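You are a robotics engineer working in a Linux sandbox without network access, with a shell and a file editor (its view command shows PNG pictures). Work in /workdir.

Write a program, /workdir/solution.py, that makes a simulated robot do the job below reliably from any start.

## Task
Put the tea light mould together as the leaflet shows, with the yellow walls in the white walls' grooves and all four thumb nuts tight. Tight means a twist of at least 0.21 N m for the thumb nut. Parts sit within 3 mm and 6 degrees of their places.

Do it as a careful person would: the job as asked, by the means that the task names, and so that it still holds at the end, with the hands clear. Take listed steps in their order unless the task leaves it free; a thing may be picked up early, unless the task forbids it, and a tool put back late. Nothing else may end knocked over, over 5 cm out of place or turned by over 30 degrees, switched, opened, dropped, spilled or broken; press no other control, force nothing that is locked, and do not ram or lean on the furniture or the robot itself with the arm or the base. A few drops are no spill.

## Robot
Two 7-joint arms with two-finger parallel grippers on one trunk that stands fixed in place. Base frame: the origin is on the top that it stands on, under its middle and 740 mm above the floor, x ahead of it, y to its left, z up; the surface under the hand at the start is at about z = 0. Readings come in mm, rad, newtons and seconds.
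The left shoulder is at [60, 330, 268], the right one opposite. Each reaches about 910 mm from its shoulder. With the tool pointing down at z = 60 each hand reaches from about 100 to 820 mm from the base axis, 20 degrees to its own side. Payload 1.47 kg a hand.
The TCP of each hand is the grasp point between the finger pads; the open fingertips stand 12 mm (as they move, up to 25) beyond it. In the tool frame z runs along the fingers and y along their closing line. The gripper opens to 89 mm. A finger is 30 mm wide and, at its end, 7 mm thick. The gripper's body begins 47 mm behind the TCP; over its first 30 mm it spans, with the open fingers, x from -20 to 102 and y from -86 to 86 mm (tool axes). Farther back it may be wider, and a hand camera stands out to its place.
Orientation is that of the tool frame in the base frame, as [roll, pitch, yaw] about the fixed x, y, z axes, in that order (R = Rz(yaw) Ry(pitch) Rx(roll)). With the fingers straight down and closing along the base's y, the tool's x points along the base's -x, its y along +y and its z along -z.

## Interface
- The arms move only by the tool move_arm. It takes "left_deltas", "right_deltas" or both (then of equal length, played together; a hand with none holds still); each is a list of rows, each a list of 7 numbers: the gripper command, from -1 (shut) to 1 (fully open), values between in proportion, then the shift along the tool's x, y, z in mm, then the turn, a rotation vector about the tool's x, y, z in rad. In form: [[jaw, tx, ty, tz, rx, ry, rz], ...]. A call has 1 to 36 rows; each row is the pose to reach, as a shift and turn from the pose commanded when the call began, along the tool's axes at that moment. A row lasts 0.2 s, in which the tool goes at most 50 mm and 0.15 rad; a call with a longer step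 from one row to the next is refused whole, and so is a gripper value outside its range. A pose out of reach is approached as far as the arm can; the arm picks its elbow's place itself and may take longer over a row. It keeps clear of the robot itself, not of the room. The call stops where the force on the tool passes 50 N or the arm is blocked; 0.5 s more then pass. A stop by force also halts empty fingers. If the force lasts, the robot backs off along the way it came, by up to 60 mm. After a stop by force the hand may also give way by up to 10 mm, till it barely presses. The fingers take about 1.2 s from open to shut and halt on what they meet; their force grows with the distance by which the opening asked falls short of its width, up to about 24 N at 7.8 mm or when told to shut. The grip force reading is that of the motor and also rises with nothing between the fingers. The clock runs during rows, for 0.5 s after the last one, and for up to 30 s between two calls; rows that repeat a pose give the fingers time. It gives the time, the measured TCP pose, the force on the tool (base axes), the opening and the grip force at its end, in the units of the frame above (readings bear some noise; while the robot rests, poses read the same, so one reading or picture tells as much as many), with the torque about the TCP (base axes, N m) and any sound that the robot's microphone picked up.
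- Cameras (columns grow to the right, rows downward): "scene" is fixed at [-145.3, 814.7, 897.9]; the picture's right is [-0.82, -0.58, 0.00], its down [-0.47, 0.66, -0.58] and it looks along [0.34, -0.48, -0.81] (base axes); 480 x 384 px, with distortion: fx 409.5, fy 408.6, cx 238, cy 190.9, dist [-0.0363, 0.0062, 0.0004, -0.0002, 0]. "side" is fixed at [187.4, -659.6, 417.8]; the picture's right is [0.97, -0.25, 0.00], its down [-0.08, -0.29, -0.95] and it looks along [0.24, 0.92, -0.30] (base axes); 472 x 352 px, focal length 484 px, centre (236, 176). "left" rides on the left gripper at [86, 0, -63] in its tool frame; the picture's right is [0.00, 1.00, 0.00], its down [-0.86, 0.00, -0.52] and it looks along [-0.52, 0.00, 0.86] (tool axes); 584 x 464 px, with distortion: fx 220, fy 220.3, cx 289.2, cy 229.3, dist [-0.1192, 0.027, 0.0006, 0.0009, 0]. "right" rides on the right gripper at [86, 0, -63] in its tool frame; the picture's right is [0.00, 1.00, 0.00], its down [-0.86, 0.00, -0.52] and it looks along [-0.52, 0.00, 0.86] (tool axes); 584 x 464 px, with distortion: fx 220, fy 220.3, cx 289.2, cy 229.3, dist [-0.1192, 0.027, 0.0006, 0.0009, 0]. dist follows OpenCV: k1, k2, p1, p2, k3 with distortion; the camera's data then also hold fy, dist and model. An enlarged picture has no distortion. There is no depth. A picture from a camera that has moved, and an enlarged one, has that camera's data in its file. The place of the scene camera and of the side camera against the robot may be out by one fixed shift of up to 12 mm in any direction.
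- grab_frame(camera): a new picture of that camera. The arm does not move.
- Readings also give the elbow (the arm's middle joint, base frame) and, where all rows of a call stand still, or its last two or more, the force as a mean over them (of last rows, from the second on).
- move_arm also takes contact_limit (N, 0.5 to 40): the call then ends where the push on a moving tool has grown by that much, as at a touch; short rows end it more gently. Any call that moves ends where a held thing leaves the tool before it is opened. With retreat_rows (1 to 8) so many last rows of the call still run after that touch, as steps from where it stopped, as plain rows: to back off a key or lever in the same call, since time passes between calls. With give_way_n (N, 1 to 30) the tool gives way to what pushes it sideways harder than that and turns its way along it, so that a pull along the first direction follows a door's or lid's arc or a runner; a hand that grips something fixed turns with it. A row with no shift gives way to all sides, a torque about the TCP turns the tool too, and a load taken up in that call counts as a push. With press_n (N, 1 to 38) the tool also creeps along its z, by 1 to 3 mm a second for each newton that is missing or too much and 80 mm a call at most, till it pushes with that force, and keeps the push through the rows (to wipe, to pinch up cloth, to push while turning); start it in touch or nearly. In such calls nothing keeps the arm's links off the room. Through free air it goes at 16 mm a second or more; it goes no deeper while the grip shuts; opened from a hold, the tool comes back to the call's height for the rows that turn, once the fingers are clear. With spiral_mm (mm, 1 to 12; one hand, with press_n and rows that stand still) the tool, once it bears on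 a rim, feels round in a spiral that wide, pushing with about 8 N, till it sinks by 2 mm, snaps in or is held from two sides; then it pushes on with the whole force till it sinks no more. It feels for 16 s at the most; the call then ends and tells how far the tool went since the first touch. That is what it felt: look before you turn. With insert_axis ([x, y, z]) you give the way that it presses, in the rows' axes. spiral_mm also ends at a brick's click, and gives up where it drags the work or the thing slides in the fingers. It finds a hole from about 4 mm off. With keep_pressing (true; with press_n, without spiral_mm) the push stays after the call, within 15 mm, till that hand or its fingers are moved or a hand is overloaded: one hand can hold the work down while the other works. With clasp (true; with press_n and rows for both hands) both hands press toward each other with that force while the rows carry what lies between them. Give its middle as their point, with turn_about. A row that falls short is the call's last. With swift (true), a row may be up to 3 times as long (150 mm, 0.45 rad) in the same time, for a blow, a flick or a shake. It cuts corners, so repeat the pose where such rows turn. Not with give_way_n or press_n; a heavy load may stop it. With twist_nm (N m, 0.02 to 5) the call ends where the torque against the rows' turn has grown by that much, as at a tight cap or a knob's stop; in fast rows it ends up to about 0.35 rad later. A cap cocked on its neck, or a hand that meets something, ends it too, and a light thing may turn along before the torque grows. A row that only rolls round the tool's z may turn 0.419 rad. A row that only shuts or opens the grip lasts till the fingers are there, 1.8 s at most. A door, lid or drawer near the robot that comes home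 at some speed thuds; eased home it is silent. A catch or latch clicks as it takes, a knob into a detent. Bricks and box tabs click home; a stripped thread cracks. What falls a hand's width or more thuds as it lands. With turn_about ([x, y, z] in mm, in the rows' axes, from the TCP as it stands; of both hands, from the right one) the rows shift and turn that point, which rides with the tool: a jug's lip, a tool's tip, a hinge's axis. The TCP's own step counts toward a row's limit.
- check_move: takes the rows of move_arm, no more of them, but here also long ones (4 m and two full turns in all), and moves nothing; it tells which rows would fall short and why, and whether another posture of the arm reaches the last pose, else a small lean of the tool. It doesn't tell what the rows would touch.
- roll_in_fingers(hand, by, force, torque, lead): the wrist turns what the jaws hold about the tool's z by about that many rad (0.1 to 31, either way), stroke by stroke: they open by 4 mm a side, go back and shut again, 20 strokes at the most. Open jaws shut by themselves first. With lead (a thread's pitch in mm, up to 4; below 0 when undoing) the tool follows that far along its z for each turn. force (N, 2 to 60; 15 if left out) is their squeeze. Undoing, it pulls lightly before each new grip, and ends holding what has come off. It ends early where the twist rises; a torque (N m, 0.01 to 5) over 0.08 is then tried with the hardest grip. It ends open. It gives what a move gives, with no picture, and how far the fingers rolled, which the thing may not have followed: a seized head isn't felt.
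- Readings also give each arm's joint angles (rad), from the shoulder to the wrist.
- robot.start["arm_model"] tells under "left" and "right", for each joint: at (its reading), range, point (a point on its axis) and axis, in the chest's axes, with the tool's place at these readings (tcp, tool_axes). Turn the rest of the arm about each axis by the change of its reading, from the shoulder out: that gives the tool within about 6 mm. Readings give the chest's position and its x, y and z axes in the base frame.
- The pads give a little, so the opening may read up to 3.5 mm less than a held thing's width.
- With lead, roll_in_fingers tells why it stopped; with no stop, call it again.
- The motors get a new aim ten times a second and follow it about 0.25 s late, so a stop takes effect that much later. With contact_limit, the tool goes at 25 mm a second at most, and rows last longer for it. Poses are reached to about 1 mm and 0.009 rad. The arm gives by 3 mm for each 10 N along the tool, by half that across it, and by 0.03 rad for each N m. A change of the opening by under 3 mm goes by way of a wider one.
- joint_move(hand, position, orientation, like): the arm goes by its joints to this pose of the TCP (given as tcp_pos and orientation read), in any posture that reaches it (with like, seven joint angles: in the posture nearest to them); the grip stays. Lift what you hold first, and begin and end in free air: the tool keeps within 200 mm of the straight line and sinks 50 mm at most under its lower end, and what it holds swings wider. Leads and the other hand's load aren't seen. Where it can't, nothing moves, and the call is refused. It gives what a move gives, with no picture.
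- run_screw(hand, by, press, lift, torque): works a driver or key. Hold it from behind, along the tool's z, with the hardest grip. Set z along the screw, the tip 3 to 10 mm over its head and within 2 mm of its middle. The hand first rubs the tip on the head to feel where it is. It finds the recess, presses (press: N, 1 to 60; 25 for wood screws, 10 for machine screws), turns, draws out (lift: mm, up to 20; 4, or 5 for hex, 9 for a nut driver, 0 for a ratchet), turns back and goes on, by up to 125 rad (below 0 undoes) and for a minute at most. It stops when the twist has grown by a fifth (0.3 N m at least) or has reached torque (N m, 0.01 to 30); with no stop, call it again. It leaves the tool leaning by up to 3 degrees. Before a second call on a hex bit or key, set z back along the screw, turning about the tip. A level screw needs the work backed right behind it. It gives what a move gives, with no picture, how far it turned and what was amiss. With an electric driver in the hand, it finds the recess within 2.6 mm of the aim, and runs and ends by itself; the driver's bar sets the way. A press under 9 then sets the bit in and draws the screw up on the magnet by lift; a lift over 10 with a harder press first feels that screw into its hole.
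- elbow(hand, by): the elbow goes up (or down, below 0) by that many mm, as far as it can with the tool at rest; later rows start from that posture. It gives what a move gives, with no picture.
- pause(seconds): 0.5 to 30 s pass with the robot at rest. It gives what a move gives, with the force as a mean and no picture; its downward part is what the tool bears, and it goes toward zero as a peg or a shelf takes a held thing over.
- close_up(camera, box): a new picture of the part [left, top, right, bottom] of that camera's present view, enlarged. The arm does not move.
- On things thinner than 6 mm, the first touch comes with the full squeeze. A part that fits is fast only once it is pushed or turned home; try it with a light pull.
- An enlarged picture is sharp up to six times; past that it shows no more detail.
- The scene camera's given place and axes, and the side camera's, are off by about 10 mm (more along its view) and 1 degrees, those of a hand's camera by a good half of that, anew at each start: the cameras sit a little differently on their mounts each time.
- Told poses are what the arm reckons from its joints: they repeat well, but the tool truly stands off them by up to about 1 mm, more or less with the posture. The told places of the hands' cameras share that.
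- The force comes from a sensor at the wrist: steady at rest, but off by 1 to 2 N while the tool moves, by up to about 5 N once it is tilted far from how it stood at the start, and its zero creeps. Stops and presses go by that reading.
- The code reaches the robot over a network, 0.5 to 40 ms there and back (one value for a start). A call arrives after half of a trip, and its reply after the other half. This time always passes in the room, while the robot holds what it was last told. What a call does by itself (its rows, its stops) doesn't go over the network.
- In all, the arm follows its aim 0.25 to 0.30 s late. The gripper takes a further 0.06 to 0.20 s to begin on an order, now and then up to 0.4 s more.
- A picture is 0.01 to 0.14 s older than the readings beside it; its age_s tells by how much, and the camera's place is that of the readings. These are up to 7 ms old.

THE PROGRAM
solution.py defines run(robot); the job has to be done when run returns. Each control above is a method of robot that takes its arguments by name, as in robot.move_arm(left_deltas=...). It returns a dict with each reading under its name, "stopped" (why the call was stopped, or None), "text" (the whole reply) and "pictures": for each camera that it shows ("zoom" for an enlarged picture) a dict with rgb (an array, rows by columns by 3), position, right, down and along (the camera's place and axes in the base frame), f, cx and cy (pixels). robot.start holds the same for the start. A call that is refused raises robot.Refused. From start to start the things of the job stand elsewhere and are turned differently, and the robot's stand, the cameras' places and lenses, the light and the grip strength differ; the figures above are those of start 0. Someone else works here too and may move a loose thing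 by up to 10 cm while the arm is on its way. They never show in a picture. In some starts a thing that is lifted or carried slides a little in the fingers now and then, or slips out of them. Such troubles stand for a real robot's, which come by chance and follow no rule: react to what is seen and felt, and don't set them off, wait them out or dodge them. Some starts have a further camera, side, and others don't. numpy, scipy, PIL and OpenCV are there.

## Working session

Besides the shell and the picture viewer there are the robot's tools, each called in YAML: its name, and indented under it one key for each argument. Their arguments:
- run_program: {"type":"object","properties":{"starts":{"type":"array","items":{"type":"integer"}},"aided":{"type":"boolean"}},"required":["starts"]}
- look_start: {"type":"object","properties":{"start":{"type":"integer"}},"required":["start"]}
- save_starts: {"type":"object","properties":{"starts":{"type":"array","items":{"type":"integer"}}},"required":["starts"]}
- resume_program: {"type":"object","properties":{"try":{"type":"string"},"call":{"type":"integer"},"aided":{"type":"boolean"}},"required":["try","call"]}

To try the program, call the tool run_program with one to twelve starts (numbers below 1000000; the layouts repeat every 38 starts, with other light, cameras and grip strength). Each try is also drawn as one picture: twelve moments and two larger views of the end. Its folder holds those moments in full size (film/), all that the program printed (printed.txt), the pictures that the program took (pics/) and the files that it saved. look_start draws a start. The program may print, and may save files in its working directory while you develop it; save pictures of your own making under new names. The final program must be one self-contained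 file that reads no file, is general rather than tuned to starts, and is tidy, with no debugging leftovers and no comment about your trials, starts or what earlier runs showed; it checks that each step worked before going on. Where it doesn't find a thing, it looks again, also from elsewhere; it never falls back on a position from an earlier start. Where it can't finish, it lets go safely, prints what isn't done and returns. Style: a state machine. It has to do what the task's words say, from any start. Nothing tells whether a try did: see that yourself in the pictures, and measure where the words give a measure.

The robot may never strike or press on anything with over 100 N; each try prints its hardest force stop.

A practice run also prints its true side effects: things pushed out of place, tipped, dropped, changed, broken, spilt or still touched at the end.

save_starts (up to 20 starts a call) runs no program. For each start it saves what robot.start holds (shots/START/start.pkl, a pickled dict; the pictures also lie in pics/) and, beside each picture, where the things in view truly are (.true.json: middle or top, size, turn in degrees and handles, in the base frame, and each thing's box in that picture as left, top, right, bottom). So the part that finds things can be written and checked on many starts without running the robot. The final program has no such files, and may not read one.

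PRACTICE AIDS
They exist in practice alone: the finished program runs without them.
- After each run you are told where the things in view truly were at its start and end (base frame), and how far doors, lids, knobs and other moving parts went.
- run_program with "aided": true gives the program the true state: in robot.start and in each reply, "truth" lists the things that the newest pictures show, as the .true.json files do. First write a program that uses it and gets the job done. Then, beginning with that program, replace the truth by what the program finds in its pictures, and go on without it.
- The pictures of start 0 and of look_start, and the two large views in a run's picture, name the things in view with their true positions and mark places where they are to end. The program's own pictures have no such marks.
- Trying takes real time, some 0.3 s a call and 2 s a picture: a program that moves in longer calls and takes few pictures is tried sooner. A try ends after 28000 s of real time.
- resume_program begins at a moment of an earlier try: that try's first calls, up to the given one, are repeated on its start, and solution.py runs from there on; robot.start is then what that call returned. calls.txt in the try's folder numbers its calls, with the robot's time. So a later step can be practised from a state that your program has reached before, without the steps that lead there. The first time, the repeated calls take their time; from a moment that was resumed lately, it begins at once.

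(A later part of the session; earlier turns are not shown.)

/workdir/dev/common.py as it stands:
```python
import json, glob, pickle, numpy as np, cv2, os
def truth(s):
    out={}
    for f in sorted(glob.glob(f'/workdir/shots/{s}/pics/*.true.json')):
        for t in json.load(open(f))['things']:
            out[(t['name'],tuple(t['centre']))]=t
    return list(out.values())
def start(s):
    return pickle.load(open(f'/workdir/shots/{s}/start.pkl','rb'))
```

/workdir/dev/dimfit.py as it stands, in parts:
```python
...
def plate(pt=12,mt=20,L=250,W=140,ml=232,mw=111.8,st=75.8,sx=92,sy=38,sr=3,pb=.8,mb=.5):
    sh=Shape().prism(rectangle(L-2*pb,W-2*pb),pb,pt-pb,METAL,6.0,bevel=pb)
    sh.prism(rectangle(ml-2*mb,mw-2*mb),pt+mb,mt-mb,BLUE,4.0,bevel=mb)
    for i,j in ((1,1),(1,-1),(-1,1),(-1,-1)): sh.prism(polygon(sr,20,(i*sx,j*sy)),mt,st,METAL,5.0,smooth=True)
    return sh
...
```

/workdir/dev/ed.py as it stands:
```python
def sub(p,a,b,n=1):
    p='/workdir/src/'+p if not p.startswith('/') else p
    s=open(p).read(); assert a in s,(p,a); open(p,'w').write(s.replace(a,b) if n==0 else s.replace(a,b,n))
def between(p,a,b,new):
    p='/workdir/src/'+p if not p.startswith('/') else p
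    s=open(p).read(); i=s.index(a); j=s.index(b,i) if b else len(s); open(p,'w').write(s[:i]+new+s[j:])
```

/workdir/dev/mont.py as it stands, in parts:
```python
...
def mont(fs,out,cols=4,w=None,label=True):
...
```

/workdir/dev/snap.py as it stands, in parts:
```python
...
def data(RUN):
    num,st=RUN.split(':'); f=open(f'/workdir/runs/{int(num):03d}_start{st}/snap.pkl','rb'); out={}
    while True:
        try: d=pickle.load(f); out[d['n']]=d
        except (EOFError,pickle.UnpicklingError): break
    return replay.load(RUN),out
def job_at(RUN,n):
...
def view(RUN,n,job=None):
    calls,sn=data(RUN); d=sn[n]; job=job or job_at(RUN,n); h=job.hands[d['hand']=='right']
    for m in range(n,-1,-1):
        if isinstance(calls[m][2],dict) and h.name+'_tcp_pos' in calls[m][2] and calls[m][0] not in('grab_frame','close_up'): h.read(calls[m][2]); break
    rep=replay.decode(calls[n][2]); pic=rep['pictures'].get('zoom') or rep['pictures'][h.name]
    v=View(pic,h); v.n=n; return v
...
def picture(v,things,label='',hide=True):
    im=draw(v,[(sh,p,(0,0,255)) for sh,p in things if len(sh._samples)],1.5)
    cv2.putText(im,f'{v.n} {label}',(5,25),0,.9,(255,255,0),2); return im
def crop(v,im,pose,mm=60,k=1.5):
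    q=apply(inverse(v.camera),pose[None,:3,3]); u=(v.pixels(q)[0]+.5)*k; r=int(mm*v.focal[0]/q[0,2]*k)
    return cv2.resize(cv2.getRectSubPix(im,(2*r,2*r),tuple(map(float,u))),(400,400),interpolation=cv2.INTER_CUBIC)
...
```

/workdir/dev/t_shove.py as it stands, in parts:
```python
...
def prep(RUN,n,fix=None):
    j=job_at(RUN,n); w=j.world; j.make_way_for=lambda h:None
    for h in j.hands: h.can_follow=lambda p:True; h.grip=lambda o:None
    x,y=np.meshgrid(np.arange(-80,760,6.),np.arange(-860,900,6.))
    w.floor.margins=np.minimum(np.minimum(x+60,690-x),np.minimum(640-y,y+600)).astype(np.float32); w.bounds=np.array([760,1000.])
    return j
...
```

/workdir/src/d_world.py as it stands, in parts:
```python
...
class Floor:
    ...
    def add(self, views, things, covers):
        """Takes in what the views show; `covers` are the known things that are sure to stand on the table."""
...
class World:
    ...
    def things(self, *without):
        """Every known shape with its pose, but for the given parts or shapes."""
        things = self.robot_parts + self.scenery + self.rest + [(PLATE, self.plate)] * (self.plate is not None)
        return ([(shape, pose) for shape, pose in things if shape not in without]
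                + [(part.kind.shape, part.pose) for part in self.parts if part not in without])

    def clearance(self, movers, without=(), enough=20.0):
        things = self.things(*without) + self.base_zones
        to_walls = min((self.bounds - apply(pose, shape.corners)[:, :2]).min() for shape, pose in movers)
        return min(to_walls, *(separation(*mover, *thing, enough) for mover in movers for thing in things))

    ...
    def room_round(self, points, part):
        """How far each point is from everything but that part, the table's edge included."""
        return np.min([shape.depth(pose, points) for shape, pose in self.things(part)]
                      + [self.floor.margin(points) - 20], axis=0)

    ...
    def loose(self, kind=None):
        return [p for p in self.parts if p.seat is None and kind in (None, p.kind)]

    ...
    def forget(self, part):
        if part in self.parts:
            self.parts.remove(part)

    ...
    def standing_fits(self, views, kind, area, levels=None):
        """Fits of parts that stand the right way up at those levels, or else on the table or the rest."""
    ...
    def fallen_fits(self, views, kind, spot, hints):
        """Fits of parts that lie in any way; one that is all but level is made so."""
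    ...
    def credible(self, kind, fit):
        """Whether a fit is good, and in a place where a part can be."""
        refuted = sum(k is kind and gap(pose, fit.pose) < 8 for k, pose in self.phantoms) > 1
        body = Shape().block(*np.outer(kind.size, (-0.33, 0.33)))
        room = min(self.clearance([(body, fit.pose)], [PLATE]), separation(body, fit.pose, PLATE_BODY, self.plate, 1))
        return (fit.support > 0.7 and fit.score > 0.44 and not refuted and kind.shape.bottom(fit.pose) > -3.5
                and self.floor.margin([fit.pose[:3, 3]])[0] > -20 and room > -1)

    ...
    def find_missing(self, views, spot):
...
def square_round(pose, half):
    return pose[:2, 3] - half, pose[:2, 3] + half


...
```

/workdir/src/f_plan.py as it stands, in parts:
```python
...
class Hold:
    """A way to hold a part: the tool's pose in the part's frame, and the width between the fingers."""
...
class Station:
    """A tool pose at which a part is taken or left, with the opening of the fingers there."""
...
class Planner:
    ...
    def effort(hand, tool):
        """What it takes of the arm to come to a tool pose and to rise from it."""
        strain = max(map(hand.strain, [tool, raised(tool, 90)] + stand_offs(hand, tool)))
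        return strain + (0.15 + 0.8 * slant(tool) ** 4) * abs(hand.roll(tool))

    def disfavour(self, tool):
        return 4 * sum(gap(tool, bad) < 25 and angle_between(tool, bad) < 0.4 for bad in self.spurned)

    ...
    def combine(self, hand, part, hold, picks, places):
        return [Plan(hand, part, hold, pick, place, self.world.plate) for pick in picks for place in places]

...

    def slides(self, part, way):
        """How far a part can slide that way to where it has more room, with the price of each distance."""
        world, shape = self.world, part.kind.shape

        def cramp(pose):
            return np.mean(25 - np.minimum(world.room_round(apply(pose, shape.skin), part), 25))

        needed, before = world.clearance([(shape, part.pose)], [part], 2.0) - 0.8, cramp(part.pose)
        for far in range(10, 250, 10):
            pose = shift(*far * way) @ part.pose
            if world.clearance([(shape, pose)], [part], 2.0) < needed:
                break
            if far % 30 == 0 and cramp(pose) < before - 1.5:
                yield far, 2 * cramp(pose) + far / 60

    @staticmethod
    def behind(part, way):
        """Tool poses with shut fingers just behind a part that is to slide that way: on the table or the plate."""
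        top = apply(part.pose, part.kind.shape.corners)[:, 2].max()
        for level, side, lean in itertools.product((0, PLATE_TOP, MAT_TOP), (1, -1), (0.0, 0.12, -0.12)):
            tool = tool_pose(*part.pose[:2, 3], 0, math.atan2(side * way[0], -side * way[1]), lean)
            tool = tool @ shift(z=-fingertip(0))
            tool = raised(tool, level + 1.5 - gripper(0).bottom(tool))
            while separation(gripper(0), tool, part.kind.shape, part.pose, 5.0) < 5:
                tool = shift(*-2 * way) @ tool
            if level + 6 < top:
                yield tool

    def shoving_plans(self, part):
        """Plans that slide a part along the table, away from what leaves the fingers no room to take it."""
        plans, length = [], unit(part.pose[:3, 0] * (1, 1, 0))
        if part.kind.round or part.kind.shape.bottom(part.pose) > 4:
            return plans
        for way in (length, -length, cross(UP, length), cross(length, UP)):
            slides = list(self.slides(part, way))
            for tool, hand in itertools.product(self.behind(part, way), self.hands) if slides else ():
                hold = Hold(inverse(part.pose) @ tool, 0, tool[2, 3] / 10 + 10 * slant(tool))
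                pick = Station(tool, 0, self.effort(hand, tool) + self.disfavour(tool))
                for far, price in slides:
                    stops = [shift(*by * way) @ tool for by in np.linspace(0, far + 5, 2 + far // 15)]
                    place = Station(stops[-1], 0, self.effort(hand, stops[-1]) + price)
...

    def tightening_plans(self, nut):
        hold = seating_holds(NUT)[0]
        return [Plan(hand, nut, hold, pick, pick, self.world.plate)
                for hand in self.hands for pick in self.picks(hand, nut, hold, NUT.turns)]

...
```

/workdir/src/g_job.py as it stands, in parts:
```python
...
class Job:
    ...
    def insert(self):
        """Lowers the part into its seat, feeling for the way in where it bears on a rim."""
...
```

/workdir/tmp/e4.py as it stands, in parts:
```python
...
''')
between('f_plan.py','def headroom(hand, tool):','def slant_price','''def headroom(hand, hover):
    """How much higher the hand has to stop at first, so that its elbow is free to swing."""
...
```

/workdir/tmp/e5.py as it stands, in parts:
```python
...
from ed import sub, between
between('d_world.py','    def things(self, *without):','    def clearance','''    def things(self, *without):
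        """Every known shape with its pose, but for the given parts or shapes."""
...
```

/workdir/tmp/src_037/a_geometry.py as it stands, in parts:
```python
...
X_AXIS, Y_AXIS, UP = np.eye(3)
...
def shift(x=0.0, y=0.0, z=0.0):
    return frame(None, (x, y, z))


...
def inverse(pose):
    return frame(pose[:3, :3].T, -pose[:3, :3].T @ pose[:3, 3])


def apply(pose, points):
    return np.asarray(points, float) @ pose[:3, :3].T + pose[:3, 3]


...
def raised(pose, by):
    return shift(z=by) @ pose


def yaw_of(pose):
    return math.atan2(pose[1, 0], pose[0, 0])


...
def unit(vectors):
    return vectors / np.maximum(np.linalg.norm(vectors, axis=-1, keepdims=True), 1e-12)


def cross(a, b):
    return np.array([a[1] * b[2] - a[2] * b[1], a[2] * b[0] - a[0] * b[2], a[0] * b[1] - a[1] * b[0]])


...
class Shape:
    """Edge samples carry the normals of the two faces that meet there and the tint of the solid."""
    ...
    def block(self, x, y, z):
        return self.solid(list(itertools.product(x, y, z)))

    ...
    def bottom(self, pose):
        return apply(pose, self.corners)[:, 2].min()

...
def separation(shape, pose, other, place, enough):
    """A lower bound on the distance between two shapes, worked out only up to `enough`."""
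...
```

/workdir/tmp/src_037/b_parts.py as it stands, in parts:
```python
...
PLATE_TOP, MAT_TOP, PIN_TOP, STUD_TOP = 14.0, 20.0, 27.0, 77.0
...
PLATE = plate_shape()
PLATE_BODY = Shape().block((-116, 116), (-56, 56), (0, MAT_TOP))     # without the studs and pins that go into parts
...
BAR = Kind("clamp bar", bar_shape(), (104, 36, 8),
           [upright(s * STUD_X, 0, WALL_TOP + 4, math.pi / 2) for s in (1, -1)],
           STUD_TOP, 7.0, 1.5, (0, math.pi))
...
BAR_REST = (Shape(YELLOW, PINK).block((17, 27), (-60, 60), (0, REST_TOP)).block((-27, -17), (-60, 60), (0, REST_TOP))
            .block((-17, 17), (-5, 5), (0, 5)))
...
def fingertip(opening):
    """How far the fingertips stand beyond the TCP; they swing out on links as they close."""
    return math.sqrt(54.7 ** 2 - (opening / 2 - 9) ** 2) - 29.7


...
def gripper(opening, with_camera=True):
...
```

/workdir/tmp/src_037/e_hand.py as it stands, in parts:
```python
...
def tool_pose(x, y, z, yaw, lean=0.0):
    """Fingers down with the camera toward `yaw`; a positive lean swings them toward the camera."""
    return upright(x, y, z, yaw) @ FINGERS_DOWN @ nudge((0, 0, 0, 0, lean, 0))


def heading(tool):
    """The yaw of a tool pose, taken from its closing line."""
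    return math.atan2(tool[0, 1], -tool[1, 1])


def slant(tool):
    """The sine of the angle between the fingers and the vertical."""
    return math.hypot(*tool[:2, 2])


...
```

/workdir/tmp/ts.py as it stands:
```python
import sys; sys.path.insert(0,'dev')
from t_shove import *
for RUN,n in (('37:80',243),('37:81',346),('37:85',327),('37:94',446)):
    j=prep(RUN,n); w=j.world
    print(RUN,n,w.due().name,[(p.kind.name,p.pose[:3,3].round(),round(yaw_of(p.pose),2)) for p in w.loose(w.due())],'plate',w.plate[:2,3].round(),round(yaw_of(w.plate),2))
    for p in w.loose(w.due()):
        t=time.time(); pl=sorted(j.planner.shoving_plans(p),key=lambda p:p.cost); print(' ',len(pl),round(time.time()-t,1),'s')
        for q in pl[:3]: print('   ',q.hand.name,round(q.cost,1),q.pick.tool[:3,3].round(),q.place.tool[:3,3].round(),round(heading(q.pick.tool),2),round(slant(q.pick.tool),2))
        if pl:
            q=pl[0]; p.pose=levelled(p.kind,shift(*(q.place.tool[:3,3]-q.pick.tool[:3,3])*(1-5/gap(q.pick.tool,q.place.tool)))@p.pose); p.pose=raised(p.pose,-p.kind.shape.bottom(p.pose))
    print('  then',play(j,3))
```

View /workdir/tmp/a.png

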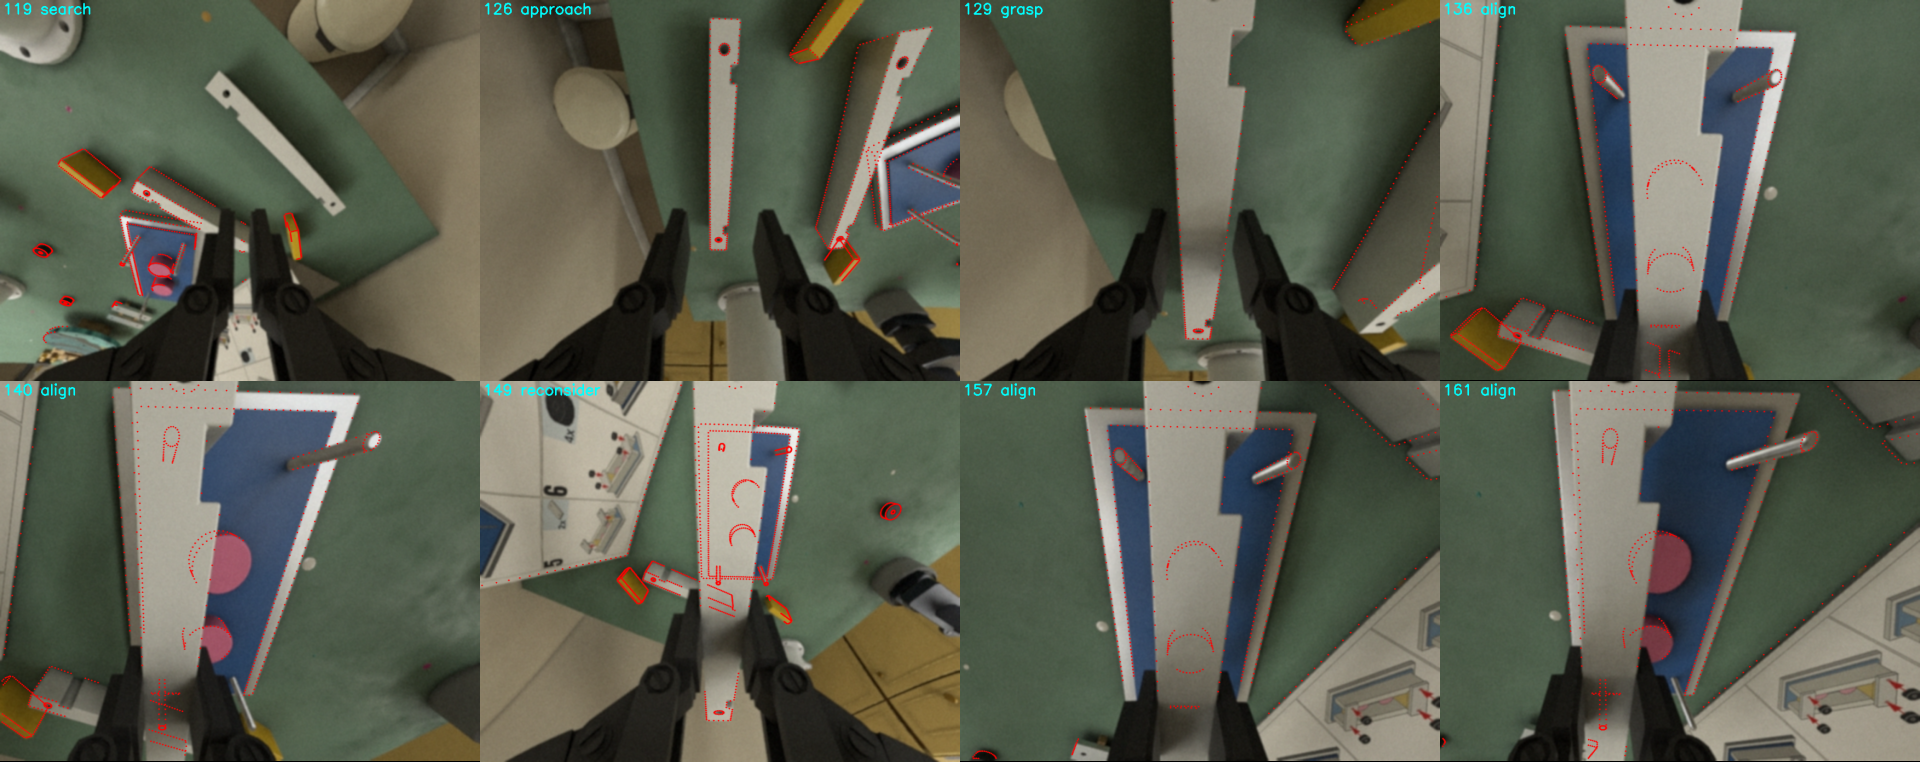

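```bash
cd /workdir && for r in 027 032 035 037 038; do echo $r; grep -H "stopped [0-9.]* mm" runs/${r}_*/printed.txt | sed 's/runs\/...._\?//; s/\/printed.txt:Setback in insert: the//' ; done; python3 - <<'E'
import sys; sys.path.insert(0,'dev')
from snap import *
calls,sn=data('38:102')
for n in list(range(137,143))+list(range(160,167))+list(range(236,240))+list(range(257,262))+list(range(284,292)):
    name,kw,rep=calls[n]
    if isinstance(rep,dict) and 'left_force' in rep: print(n,name,{k:v for k,v in kw.items() if 'deltas' not in k and k!='box'},np.array(rep['left_tcp_pos']),np.array(rep['left_force']),np.array(rep['left_torque']),rep['left_width'],(rep['stopped'] or '')[:40])
E
```

```text
027
start54 long wall stopped 8.5 mm over its seat
start76 long wall stopped 55.6 mm over its seat
start96 long wall stopped 7.6 mm over its seat
start96 long wall stopped 9.2 mm over its seat
032
035
037
start83 long wall stopped 56.6 mm over its seat
start94 short wall stopped 40.3 mm over its seat
038
start102 long wall stopped 56.4 mm over its seat
start102 long wall stopped 53.3 mm over its seat
start102 long wall stopped 56.3 mm over its seat
start102 long wall stopped 8.5 mm over its seat
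start104 short wall stopped 40.4 mm over its seat
start108 long wall stopped 14.1 mm over its seat
start110 long wall stopped 41.3 mm over its seat
start95 short wall stopped 39.2 mm over its seat
start95 clamp bar stopped 15.7 mm over its seat
137 move_arm {} [403.7  77.5 150.7] [-0.1 -0.2 -1.6] [ 0.04 -0.03  0.02] 19.9 
138 move_arm {} [403.6  77.1 128.6] [ 0.   0.1 -1.7] [0.   0.   0.01] 19.9 
139 pause {'seconds': 0.5} [403.9  76.9 129.1] [-0.3 -0.4 -1.4] [ 0.08 -0.05  0.01] 19.9 
141 move_arm {} [404.1  78.  127.6] [-0.3 -0.2 -1.4] [ 0.03 -0.06  0.01] 19.9 
142 move_arm {'contact_limit': 6} [403.7  77.5 122.6] [-0.3 -0.5 -1.5] [ 0.08 -0.04  0.  ] 19.9 stopped in row 6 (left hand): the force 
160 pause {'seconds': 0.5} [336.1  43.9 129.9] [-0.3 -0.3 -1.6] [ 0.06 -0.05  0.01] 19.9 
162 move_arm {} [337.   44.  122.4] [-0.2 -0.6  2.9] [0.17 0.08 0.04] 19.9 
163 move_arm {'contact_limit': 6} [337.7  41.4 112.9] [ 0.7 -1.9 -4.8] [ 0.05  0.03 -0.02] 19.9 stopped in row 10 (left hand): the force
164 pause {'seconds': 0.5} [337.9  41.4 113.1] [-0.1 -1.9 -4.7] [ 0.04  0.04 -0.07] 19.9 
165 move_arm {} [338.4  41.6 113.3] [-5.   3.5  2.4] [-0.15 -0.01 -0.22] 19.9 
166 move_arm {'contact_limit': 7.0} [337.5  41.7 113.1] [-2.3  1.1 -1.5] [ 0.09  0.1  -0.13] 19.9 stopped in row 3 (left hand): the force 
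236 pause {'seconds': 0.5} [335.3  43.  130.9] [ 0.  -0.3 -1.7] [0.06 0.   0.01] 19.9 
238 move_arm {} [335.2  43.  127. ] [-0.3  0.  -1.3] [ 0.01 -0.03  0.01] 19.9 
239 move_arm {'contact_limit': 6} [335.5  42.9 122.7] [ 0.   0.1 -1.4] [0.   0.01 0.01] 19.9 stopped in row 5 (left hand): the force 
257 pause {'seconds': 0.5} [401.8  79.2 130.9] [-0.3 -0.1 -1.5] [ 0.02 -0.04  0.  ] 19.9 
259 move_arm {} [401.2  79.1 126.3] [-0.1 -0.4 -1.4] [0.06 0.   0.01] 19.9 
260 move_arm {'contact_limit': 6} [401.5  78.   66.3] [-1.2 -0.2  3.6] [ 0.02 -0.03 -0.02] 19.9 stopped in row 22 (left hand): the force
261 move_arm {} [401.4  78.   66.2] [-0.2 -0.1 -0.3] [ 0.03 -0.02  0.01] 35.3 
284 pause {'seconds': 0.5} [332.   48.6 133.6] [-0.3 -0.3 -1.3] [ 0.05 -0.03  0.05] 19.9 
286 move_arm {} [332.3  48.1 122.4] [ 0.2  0.  -1.3] [ 0.    0.03 -0.01] 19.9 
287 move_arm {'contact_limit': 6} [332.8  47.3  69.6] [-0.7 -0.1 -0.7] [-0.01 -0.09  0.04] 19.9 stopped in row 19 (left hand): the force
288 move_arm {'press_n': 14, 'insert_axis': [-0.48468237274882386, -0.0005183882741116863, 0.8746900758669707]} [332.9  47.4  69.2] [-3.4  2.4  9.8] [-0.28 -0.21 -0.06] 19.9 
289 pause {'seconds': 0.5} [332.8  47.3  69.2] [-2.1  1.1  6.9] [-0.23 -0.18 -0.02] 19.9 
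290 move_arm {} [332.   48.5  69.7] [ 0.  -1.6 -0.2] [-0.19 -0.18  0.06] 19.9 
291 move_arm {'contact_limit': 7.0} [332.3  48.4  71.3] [ 0.  -1.  -1.4] [-0.07 -0.06  0.02] 19.9 stopped in row 3 (left hand): the force 
```

```bash
cd /workdir && python3 - <<'E'
import sys; sys.path.insert(0,'dev')
from snap import *
RUN='38:95'; ims=[]; sn=data(RUN)[1]
ns=[n for n in sorted(sn) if 262<n<=279 or 321<n<=350]
print(ns)
for n in ns:
    j=job_at(RUN,n); v=view(RUN,n,j); im=picture(v,[],str(n)) if n<340 else picture(v,[(p.kind.shape,p.pose) for p in j.world.loose(BAR)]); ims.append(crop(v,im,shift(335,-80,30),100))
mont(ims,'tmp/a.png',5,380)
E
```

```text
[269, 273, 277, 326, 330, 334, 338, 348]
```

View /workdir/tmp/a.png

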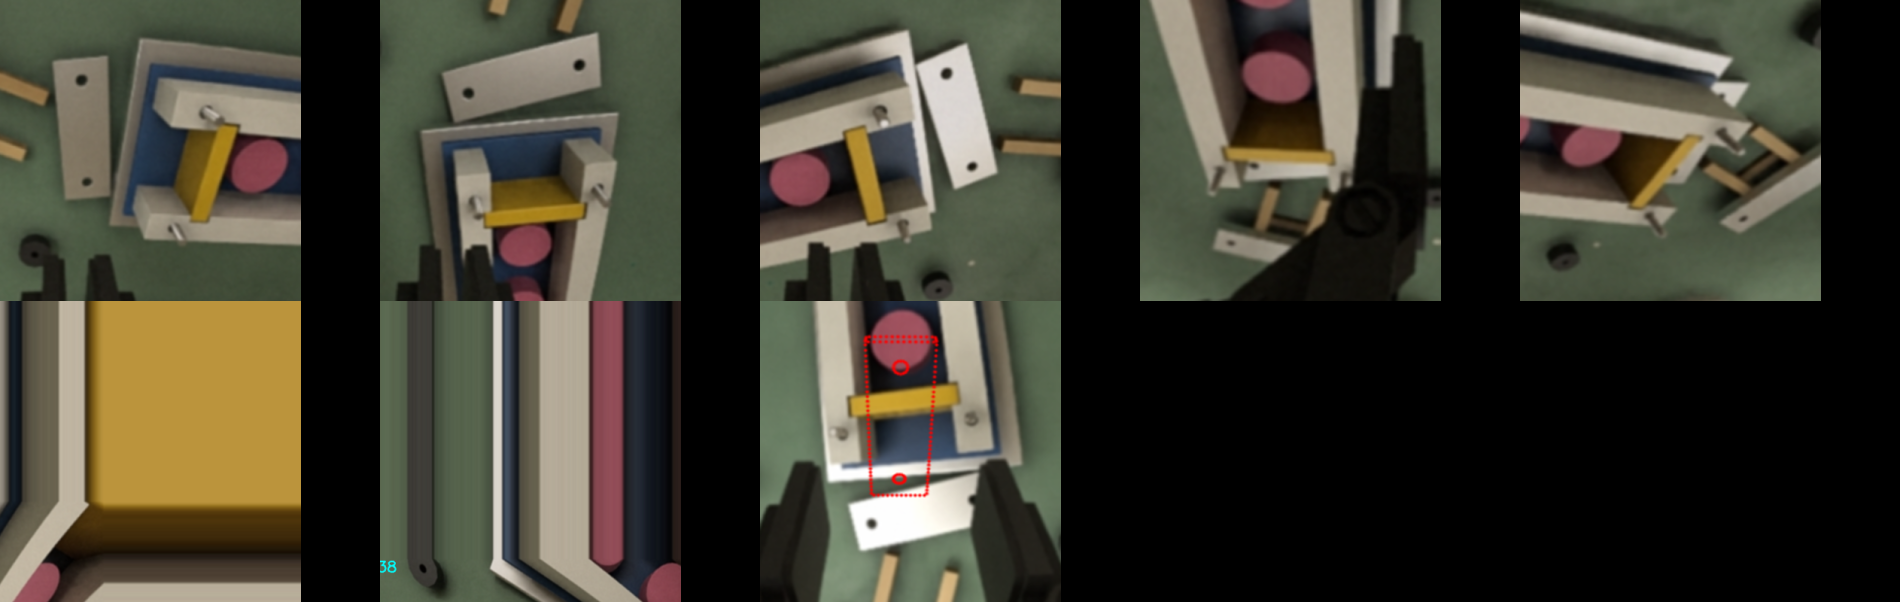

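```bash
cd /workdir && python3 - <<'E'
import sys; sys.path.insert(0,'dev')
from t_shove import *
RUN='38:95'; j=prep(RUN,277); w=j.world; w.tumbled.add(BAR)
vs=[view(RUN,n,j) for n in (269,273,277)]
print(w.rest[0][1][:3,3],yaw_of(w.rest[0][1]),[(p.pose[:3,3]) for p in w.loose(BAR)])
spot=shift(338,-82)
def show(fits,tag):
    for f in sorted(fits,key=lambda f:-f.merit):
        body=Shape().block(*np.outer(BAR.size,(-.33,.33)))
        print(tag,f.pose[:3,3].round(),f.pose[2,:3].round(2),round(yaw_of(f.pose),2),f'sup {f.support:.2f} sc {f.score:.2f} m {f.merit:.1f}',w.credible(BAR,f),round(w.clearance([(body,f.pose)],[PLATE]),1))
fits=w.standing_fits(vs,BAR,square_round(spot,260)); show(fits,'st')
ff=w.fallen_fits(vs,BAR,spot,[f.pose for f in fits]); show(ff,'fa')
E
```

```text
[ 314.41 -196.26    0.  ] -0.3255237577378671 [array([ 302.54, -231.43,   16.  ])]
st [ 335. -122.    4.] [0. 0. 1.] 0.17 sup 1.00 sc 0.77 m 12.2 False -4.8
st [ 335. -123.   16.] [0. 0. 1.] 0.18 sup 0.72 sc 0.46 m 7.4 True 1.4
st [283.  94.  16.] [0. 0. 1.] 1.58 sup 1.00 sc 0.88 m 5.9 False 0.1
st [285. -43.  16.] [0. 0. 1.] 1.59 sup 0.80 sc 0.61 m 5.1 False 0.3
st [533. -95.  16.] [0. 0. 1.] 1.58 sup 0.78 sc 0.56 m 4.6 False -13.4
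st [389. -41.  16.] [0. 0. 1.] 1.57 sup 0.84 sc 0.44 m 3.3 False 0.4
fa [ 335. -122.    4.] [-0. -0.  1.] 0.17 sup 0.99 sc 0.73 m 14.6 False -4.8
fa [ 335. -122.    4.] [ 0.  0. -1.] 0.17 sup 0.99 sc 0.73 m 14.6 False -4.8
fa [ 335. -122.    4.] [-0.  0.  1.] 0.17 sup 0.99 sc 0.73 m 14.6 False -4.8
fa [283.  92.  17.] [-0.  0.  1.] 1.58 sup 0.84 sc 0.77 m 8.2 False -1.1
fa [285. -42.  16.] [ 0. -0.  1.] 1.59 sup 0.74 sc 0.61 m 6.6 False 0.2
fa [531. -95.  18.] [-0.    0.11  0.99] 1.58 sup 0.73 sc 0.58 m 5.3 False -12.2
fa [389. -41.  14.] [0. 0. 1.] 1.57 sup 0.88 sc 0.45 m 3.5 False 2.5
```

```bash
cd /workdir && python3 - <<'E'
import sys; sys.path.insert(0,'dev')
from common import *
for s in (0,1,2,19,70,104):
    for t in truth(s):
        if 'rest' in t['name']: print({k:v for k,v in t.items() if k!='box'})
from t_shove import *
j=prep('38:103',277 if 277 in data('38:103')[1] else 258); w=j.world
for sh,p in w.things(): print([k for k,v in globals().items() if v is sh or getattr(v,'shape',None) is sh][:1],p[:3,3].round(1),round(yaw_of(p),3))
p=w.loose(BAR)[0]
for way in (p.pose[:3,0],-p.pose[:3,0]):
    print(way,[(a,round(b)) for a,b in j.planner.slides(p,way)])
    for t in j.planner.behind(p,way):
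        print(t[:3,3].round(),round(heading(t),2),round(slant(t),2),[round(w.clearance([(gripper(0),shift(*by*way)@t)],[p],5),1) for by in range(0,200,30)],[round(j.planner.effort(h,t),1) for h in j.hands])
E
```

```text
{'name': 'clamp bar rest', 'centre': [289.0, 22.0, 6.0], 'size': [120.0, 54.0, 12.0], 'yaw': -105.0, 'tilt': 0, 'foot_top_z': [0.0, 12.0]}
{'name': 'clamp bar rest', 'centre': [190.0, -190.0, 6.0], 'size': [120.0, 54.0, 12.0], 'yaw': -98.0, 'tilt': 0, 'foot_top_z': [0.0, 12.0]}
{'name': 'clamp bar rest', 'centre': [268.0, -278.0, 6.0], 'size': [120.0, 54.0, 12.0], 'yaw': -123.0, 'tilt': 0, 'foot_top_z': [0.0, 12.0]}
{'name': 'clamp bar rest', 'centre': [315.0, -196.0, 6.0], 'size': [120.0, 54.0, 12.0], 'yaw': -109.0, 'tilt': 0, 'foot_top_z': [0.0, 12.0]}
{'name': 'clamp bar rest', 'centre': [194.0, -172.0, 6.0], 'size': [120.0, 54.0, 12.0], 'yaw': -126.0, 'tilt': 0, 'foot_top_z': [0.0, 12.0]}
{'name': 'clamp bar rest', 'centre': [269.0, -259.0, 6.0], 'size': [120.0, 54.0, 12.0], 'yaw': -93.0, 'tilt': 0, 'foot_top_z': [0.0, 12.0]}Traceback (most recent call last):
  File "<stdin>", line 7, in <module>
  File "/workdir/dev/t_shove.py", line 5, in prep
    j=job_at(RUN,n); w=j.world; j.make_way_for=lambda h:None
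  File "/workdir/dev/snap.py", line 12, in job_at
    calls,sn=data(RUN); d=sn[n]; job=Job(replay.Player(calls)); w=job.world; w.plate=d['plate']
                          ~~^^^
KeyError: 258
```

```bash
cd /workdir && python3 - <<'E'
import sys; sys.path.insert(0,'dev')
from t_shove import *
n=max(n for n in data('38:103')[1] if n<=259)
j=prep('38:103',n); w=j.world
for sh,p in w.things(): print([k for k,v in globals().items() if v is sh or getattr(v,'shape',None) is sh][:1],p[:3,3].round(1),round(yaw_of(p),3))
p=w.loose(BAR)[0]
for way in (p.pose[:3,0],-p.pose[:3,0]):
    print(way,[(a,round(b)) for a,b in j.planner.slides(p,way)])
    for t in j.planner.behind(p,way):
        print(t[:3,3].round(),round(heading(t),2),round(slant(t),2),np.array([round(w.clearance([(gripper(0),shift(*by*way)@t)],[p],5),1) for by in range(0,200,30)]),[round(j.planner.effort(h,t),1) for h in j.hands])
E
python3 dev/snap.py 38:103 216-233 4 480
```

```text
['TRUNK'] [0. 0. 0.] 0.0
['ARM_BASE'] [ 60.2 330.    0. ] 0.0
['ARM_BASE'] [  60.2 -330.     0. ] 0.0
['LEAFLET'] [474.1 220.9   0. ] -0.06
['LEAFLET'] [ 484.1 -565.     0. ] 0.001
['CLOCK'] [ 285.4 -299.7    0. ] -0.0
['BAR_REST'] [201.  -35.6   0. ] 2.782
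['PLATE'] [308.2 284.2   1. ] 3.059
['CORE'] [342.1 281.4  30.5] -0.083
['CORE'] [274.4 287.   30.5] -0.083
['LONG_WALL'] [311.4 322.1  41. ] 3.059
['LONG_WALL'] [305.1 246.3  41. ] -0.083
['SHORT_WALL'] [385.  277.8  41. ] -1.654
['SHORT_WALL'] [231.5 290.6  41. ] -1.654
['BAR'] [399.9 276.6  65. ] 1.488
['NUT'] [355.5 -43.6   7.5] -0.001
['NUT'] [477.6 -98.3   7.5] -0.0
['NUT'] [318.2 159.4   7.5] -0.003
['NUT'] [ 187.9 -171.9    7.5] -0.001
['BAR'] [451.6 275.6   4. ] 1.489
[0.08 1.   0.  ] [(60, 30), (90, 27), (120, 22), (150, 14), (180, 11), (210, 7), (240, 4)]
[446. 204.  26.] 3.06 0.0 [3.3 3.3 3.3 3.3 3.2 3.8 5. ] [2.9, 2.9]
[449. 204.  27.] 3.06 0.12 [3.4 3.4 3.4 3.4 3.4 3.8 5. ] [2.9, 4.9]
[443. 204.  27.] 3.06 0.12 [1.3 1.3 1.3 1.2 1.2 1.2 5. ] [2.9, 1.4]
[446. 204.  26.] -0.08 0.0 [-27.6 -28.1 -28.7 -29.2 -29.8 -30.4 -30.8] [0.0, 2.7]
[443. 204.  27.] -0.08 0.12 [-11.9 -12.4 -13.  -13.5 -14.1 -14.7 -15.2] [0.0, 1.3]
[449. 204.  27.] -0.08 0.12 [-40.6 -41.2 -41.7 -42.3 -42.8 -43.4 -43.6] [0.0, 4.8]
[-0.08 -1.   -0.  ] [(60, 29), (90, 24), (120, 20), (150, 14), (180, 14), (210, 14), (240, 12)]
[458. 347.  26.] -0.08 0.0 [-30.2 -29.7 -29.1 -28.6 -28.  -27.4 -26.9] [0.0, inf]
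[455. 348.  27.] -0.08 0.12 [-14.6 -14.  -13.4 -12.9 -12.3 -11.8 -11.2] [0.0, inf]
[460. 347.  27.] -0.08 0.12 [-43.3 -42.7 -42.2 -41.6 -41.1 -40.5 -39.9] [0.0, inf]
[458. 347.  26.] 3.06 0.0 [3.2 3.3 3.3 3.3 3.3 3.3 5. ] [inf, inf]
[460. 347.  27.] 3.06 0.12 [3.4 3.4 3.4 3.4 3.4 3.4 5. ] [inf, inf]
[455. 348.  27.] 3.06 0.12 [1.2 1.2 1.2 1.3 1.3 1.3 2.7] [inf, inf]
```

View /workdir/tmp/a.png

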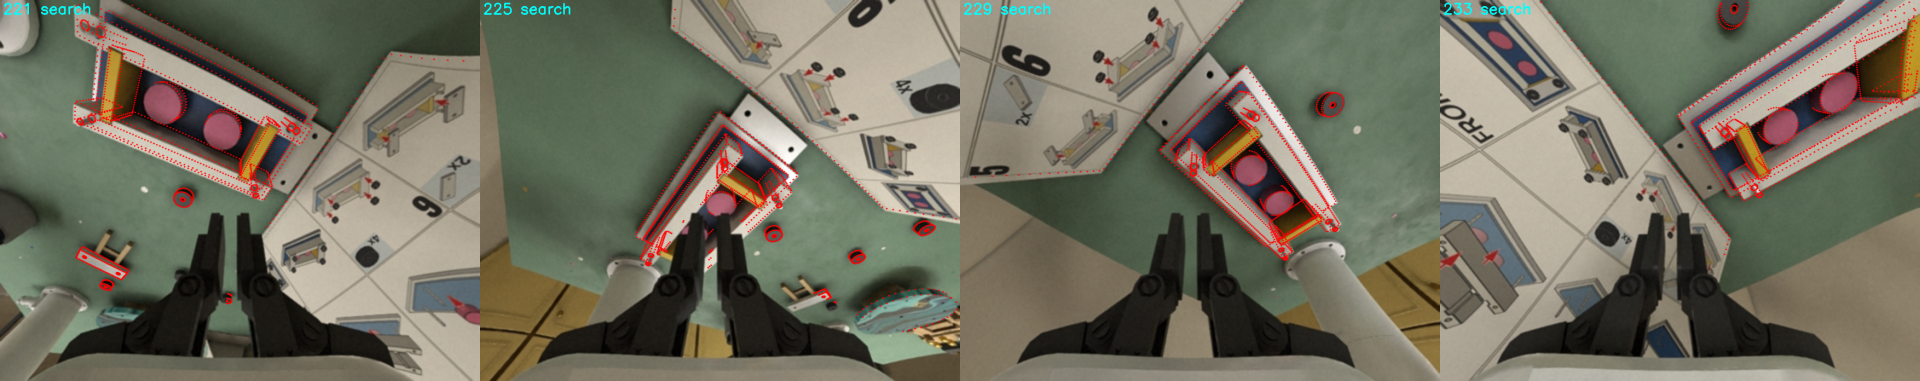

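```bash
cd /workdir && python3 - <<'E'
import sys; sys.path.insert(0,'dev')
from ed import *
between('f_plan.py','    def slides(self, part, way):','    def tightening_plans','''    def slides(self, part, way):
        """How far a part can slide that way to where it has more room, with the price of each distance."""
        world, shape = self.world, part.kind.shape

        def gaps(pose):
            return np.array([separation(shape, pose, *thing, 2.0) for thing in world.things(part)])

        def cramp(pose):
            return np.mean(25 - np.minimum(world.room_round(apply(pose, shape.skin), part), 25))

        needed, before = gaps(part.pose) - 0.8, cramp(part.pose)
        for far in range(10, 250, 10):
            pose = shift(*far * way) @ part.pose
            if any(gaps(pose) < needed):
                break
            if far % 30 == 0 and cramp(pose) < before - 1.5:
                yield far, 2 * cramp(pose) + far / 60

    @staticmethod
    def pushers(part, way):
        """Holds with the shut fingers just behind a part that is to slide that way, over the table or the plate."""
        top = apply(part.pose, part.kind.shape.corners)[:, 2].max()
        levels = [level + 1.5 for level in (0, PLATE_TOP, MAT_TOP) if level + 6 < top]
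        for level, side, skew, lean in itertools.product(levels, (1, -1), (0.0, 0.3, -0.3), (0.0, 0.12, -0.12)):
            yaw = math.atan2(side * way[0], -side * way[1]) + skew
            tool = tool_pose(*part.pose[:2, 3], 0, yaw, lean) @ shift(z=-fingertip(0))
            tool = raised(tool, level - gripper(0).bottom(tool))
            while (room := separation(gripper(0), tool, part.kind.shape, part.pose, 5.0)) < 5:
                tool = shift(*(room - 6) * way) @ tool
            yield Hold(inverse(part.pose) @ tool, 0, level / 10 + 20 * abs(skew) + 10 * abs(lean))

    def shoving_plans(self, part):
        """Plans that slide a part along the table, away from what leaves the fingers no room to take it."""
        plans, length = [], unit(part.pose[:3, 0] * (1, 1, 0))
        if part.kind.round or part.kind.shape.bottom(part.pose) > 4:
            return plans
        for way in (length, -length, cross(UP, length), cross(length, UP)):
            slides = list(self.slides(part, way))
            for hold, hand in itertools.product(self.pushers(part, way), self.hands) if slides else ():
                tool = part.pose @ hold.tool
                pick = Station(tool, 0, self.effort(hand, tool) + self.disfavour(tool))
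                for far, price in slides:
                    stops = [shift(*by * way) @ tool for by in np.linspace(0, far + 5, 2 + far // 15)]
                    place = Station(stops[-1], 0, self.effort(hand, stops[-1]) + price)
                    if (pick.cost + place.cost == math.inf
                            or self.world.clearance([(gripper(0), stop) for stop in stops], [part], 2.0) < 1.5):
                        break
                    plans += self.combine(hand, part, hold, [pick], [place])
        return plans

''')
sub('d_world.py','''        room = min(self.clearance([(body, fit.pose)], [PLATE]), separation(body, fit.pose, PLATE_BODY, self.plate, 1))
''','''        ignored = [PLATE] if kind.tint in BAR_REST.tints else [PLATE, BAR_REST]     # a falling part may shift the rest
        room = min(self.clearance([(body, fit.pose)], ignored), separation(body, fit.pose, PLATE_BODY, self.plate, 1))
''')
sub('/workdir/tmp/ts.py',"('37:94',446))","('37:94',446),('38:103',259),('38:95',277))")
sub('/workdir/tmp/ts.py',"    j=prep(RUN,n); w=j.world\n","    j=prep(RUN,n); w=j.world\n    if RUN=='38:95': w.tumbled.add(BAR); w.find_missing([view(RUN,n,j) for n in (269,273,277)],shift(338,-82)); w.forget(w.loose(BAR)[0])\n")
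E
python3 tmp/ts.py; python3 dev/snap.py 38:106 266-392 5 380
```

```text
37:80 243 long wall [('long wall', array([247., 271.,  18.]), 1.58)] plate [331. 273.] 1.57
  323 4.9 s
    left 8.5 [283. 269.  47.] [248. 268.  47.] -1.56 0.12
    left 8.7 [283. 269.  47.] [248. 268.  47.] 1.58 0.12
    left 9.3 [283. 271.  46.] [248. 271.  46.] -1.56 0.0
  then [long l39/-0.52>1.05 w40 at500,-100] [long l13/1.05>-0.52 w20 at500,-100] l4
37:81 346 clamp bar [('clamp bar', array([294., 414.,   4.]), 0.25)] plate [330. 273.] 1.83
  78 1.4 s
    left 10.8 [224. 399.  27.] [374. 437.  27.] 1.82 0.12
    left 10.9 [224. 399.  27.] [374. 437.  27.] -1.33 0.12
    left 11.1 [224. 396.  26.] [375. 434.  26.] 1.82 0.0
  then l1 l1 l1
37:85 327 clamp bar [('clamp bar', array([437.,  92.,   4.]), 1.58)] plate [290.  81.] 0.02
  102 2.4 s
    left 9.3 [435.  21.  27.] [433. 266.  27.] -3.14 0.12
    left 9.3 [441.  21.  27.] [439. 266.  27.] -3.14 0.12
    right 11.2 [435.  21.  27.] [433. 266.  27.] -3.14 0.12
  then l2 r1 r1
37:94 446 clamp bar [('clamp bar', array([315., -83.,   4.]), 0.07)] plate [330.  65.] 1.58
  168 3.1 s
    left 3.0 [387. -79.  26.] [232. -89.  26.] -1.51 0.0
    left 3.5 [387. -79.  26.] [202. -91.  26.] -1.51 0.0
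    right 3.5 [387. -79.  26.] [232. -89.  26.] -1.51 0.0
  then r1 l1 l1
38:103 259 clamp bar [('clamp bar', array([452., 276.,   4.]), 1.49)] plate [308. 284.] 3.06
  13 0.7 s
    left 23.7 [460. 347.  27.] [440. 103.  27.] -2.92 0.12
    left 25.2 [460. 347.  27.] [443. 133.  27.] -2.92 0.12
    left 25.3 [460. 347.  27.] [445. 163.  27.] -2.92 0.12
  then r16/0.75 l1 l1
38:95 277 clamp bar [('clamp bar', array([ 335., -122.,    4.]), 0.17)] plate [338.  30.] 1.58
  0 0.8 s
  then NONE:clamp bar[array([ 335., -122.])]
```

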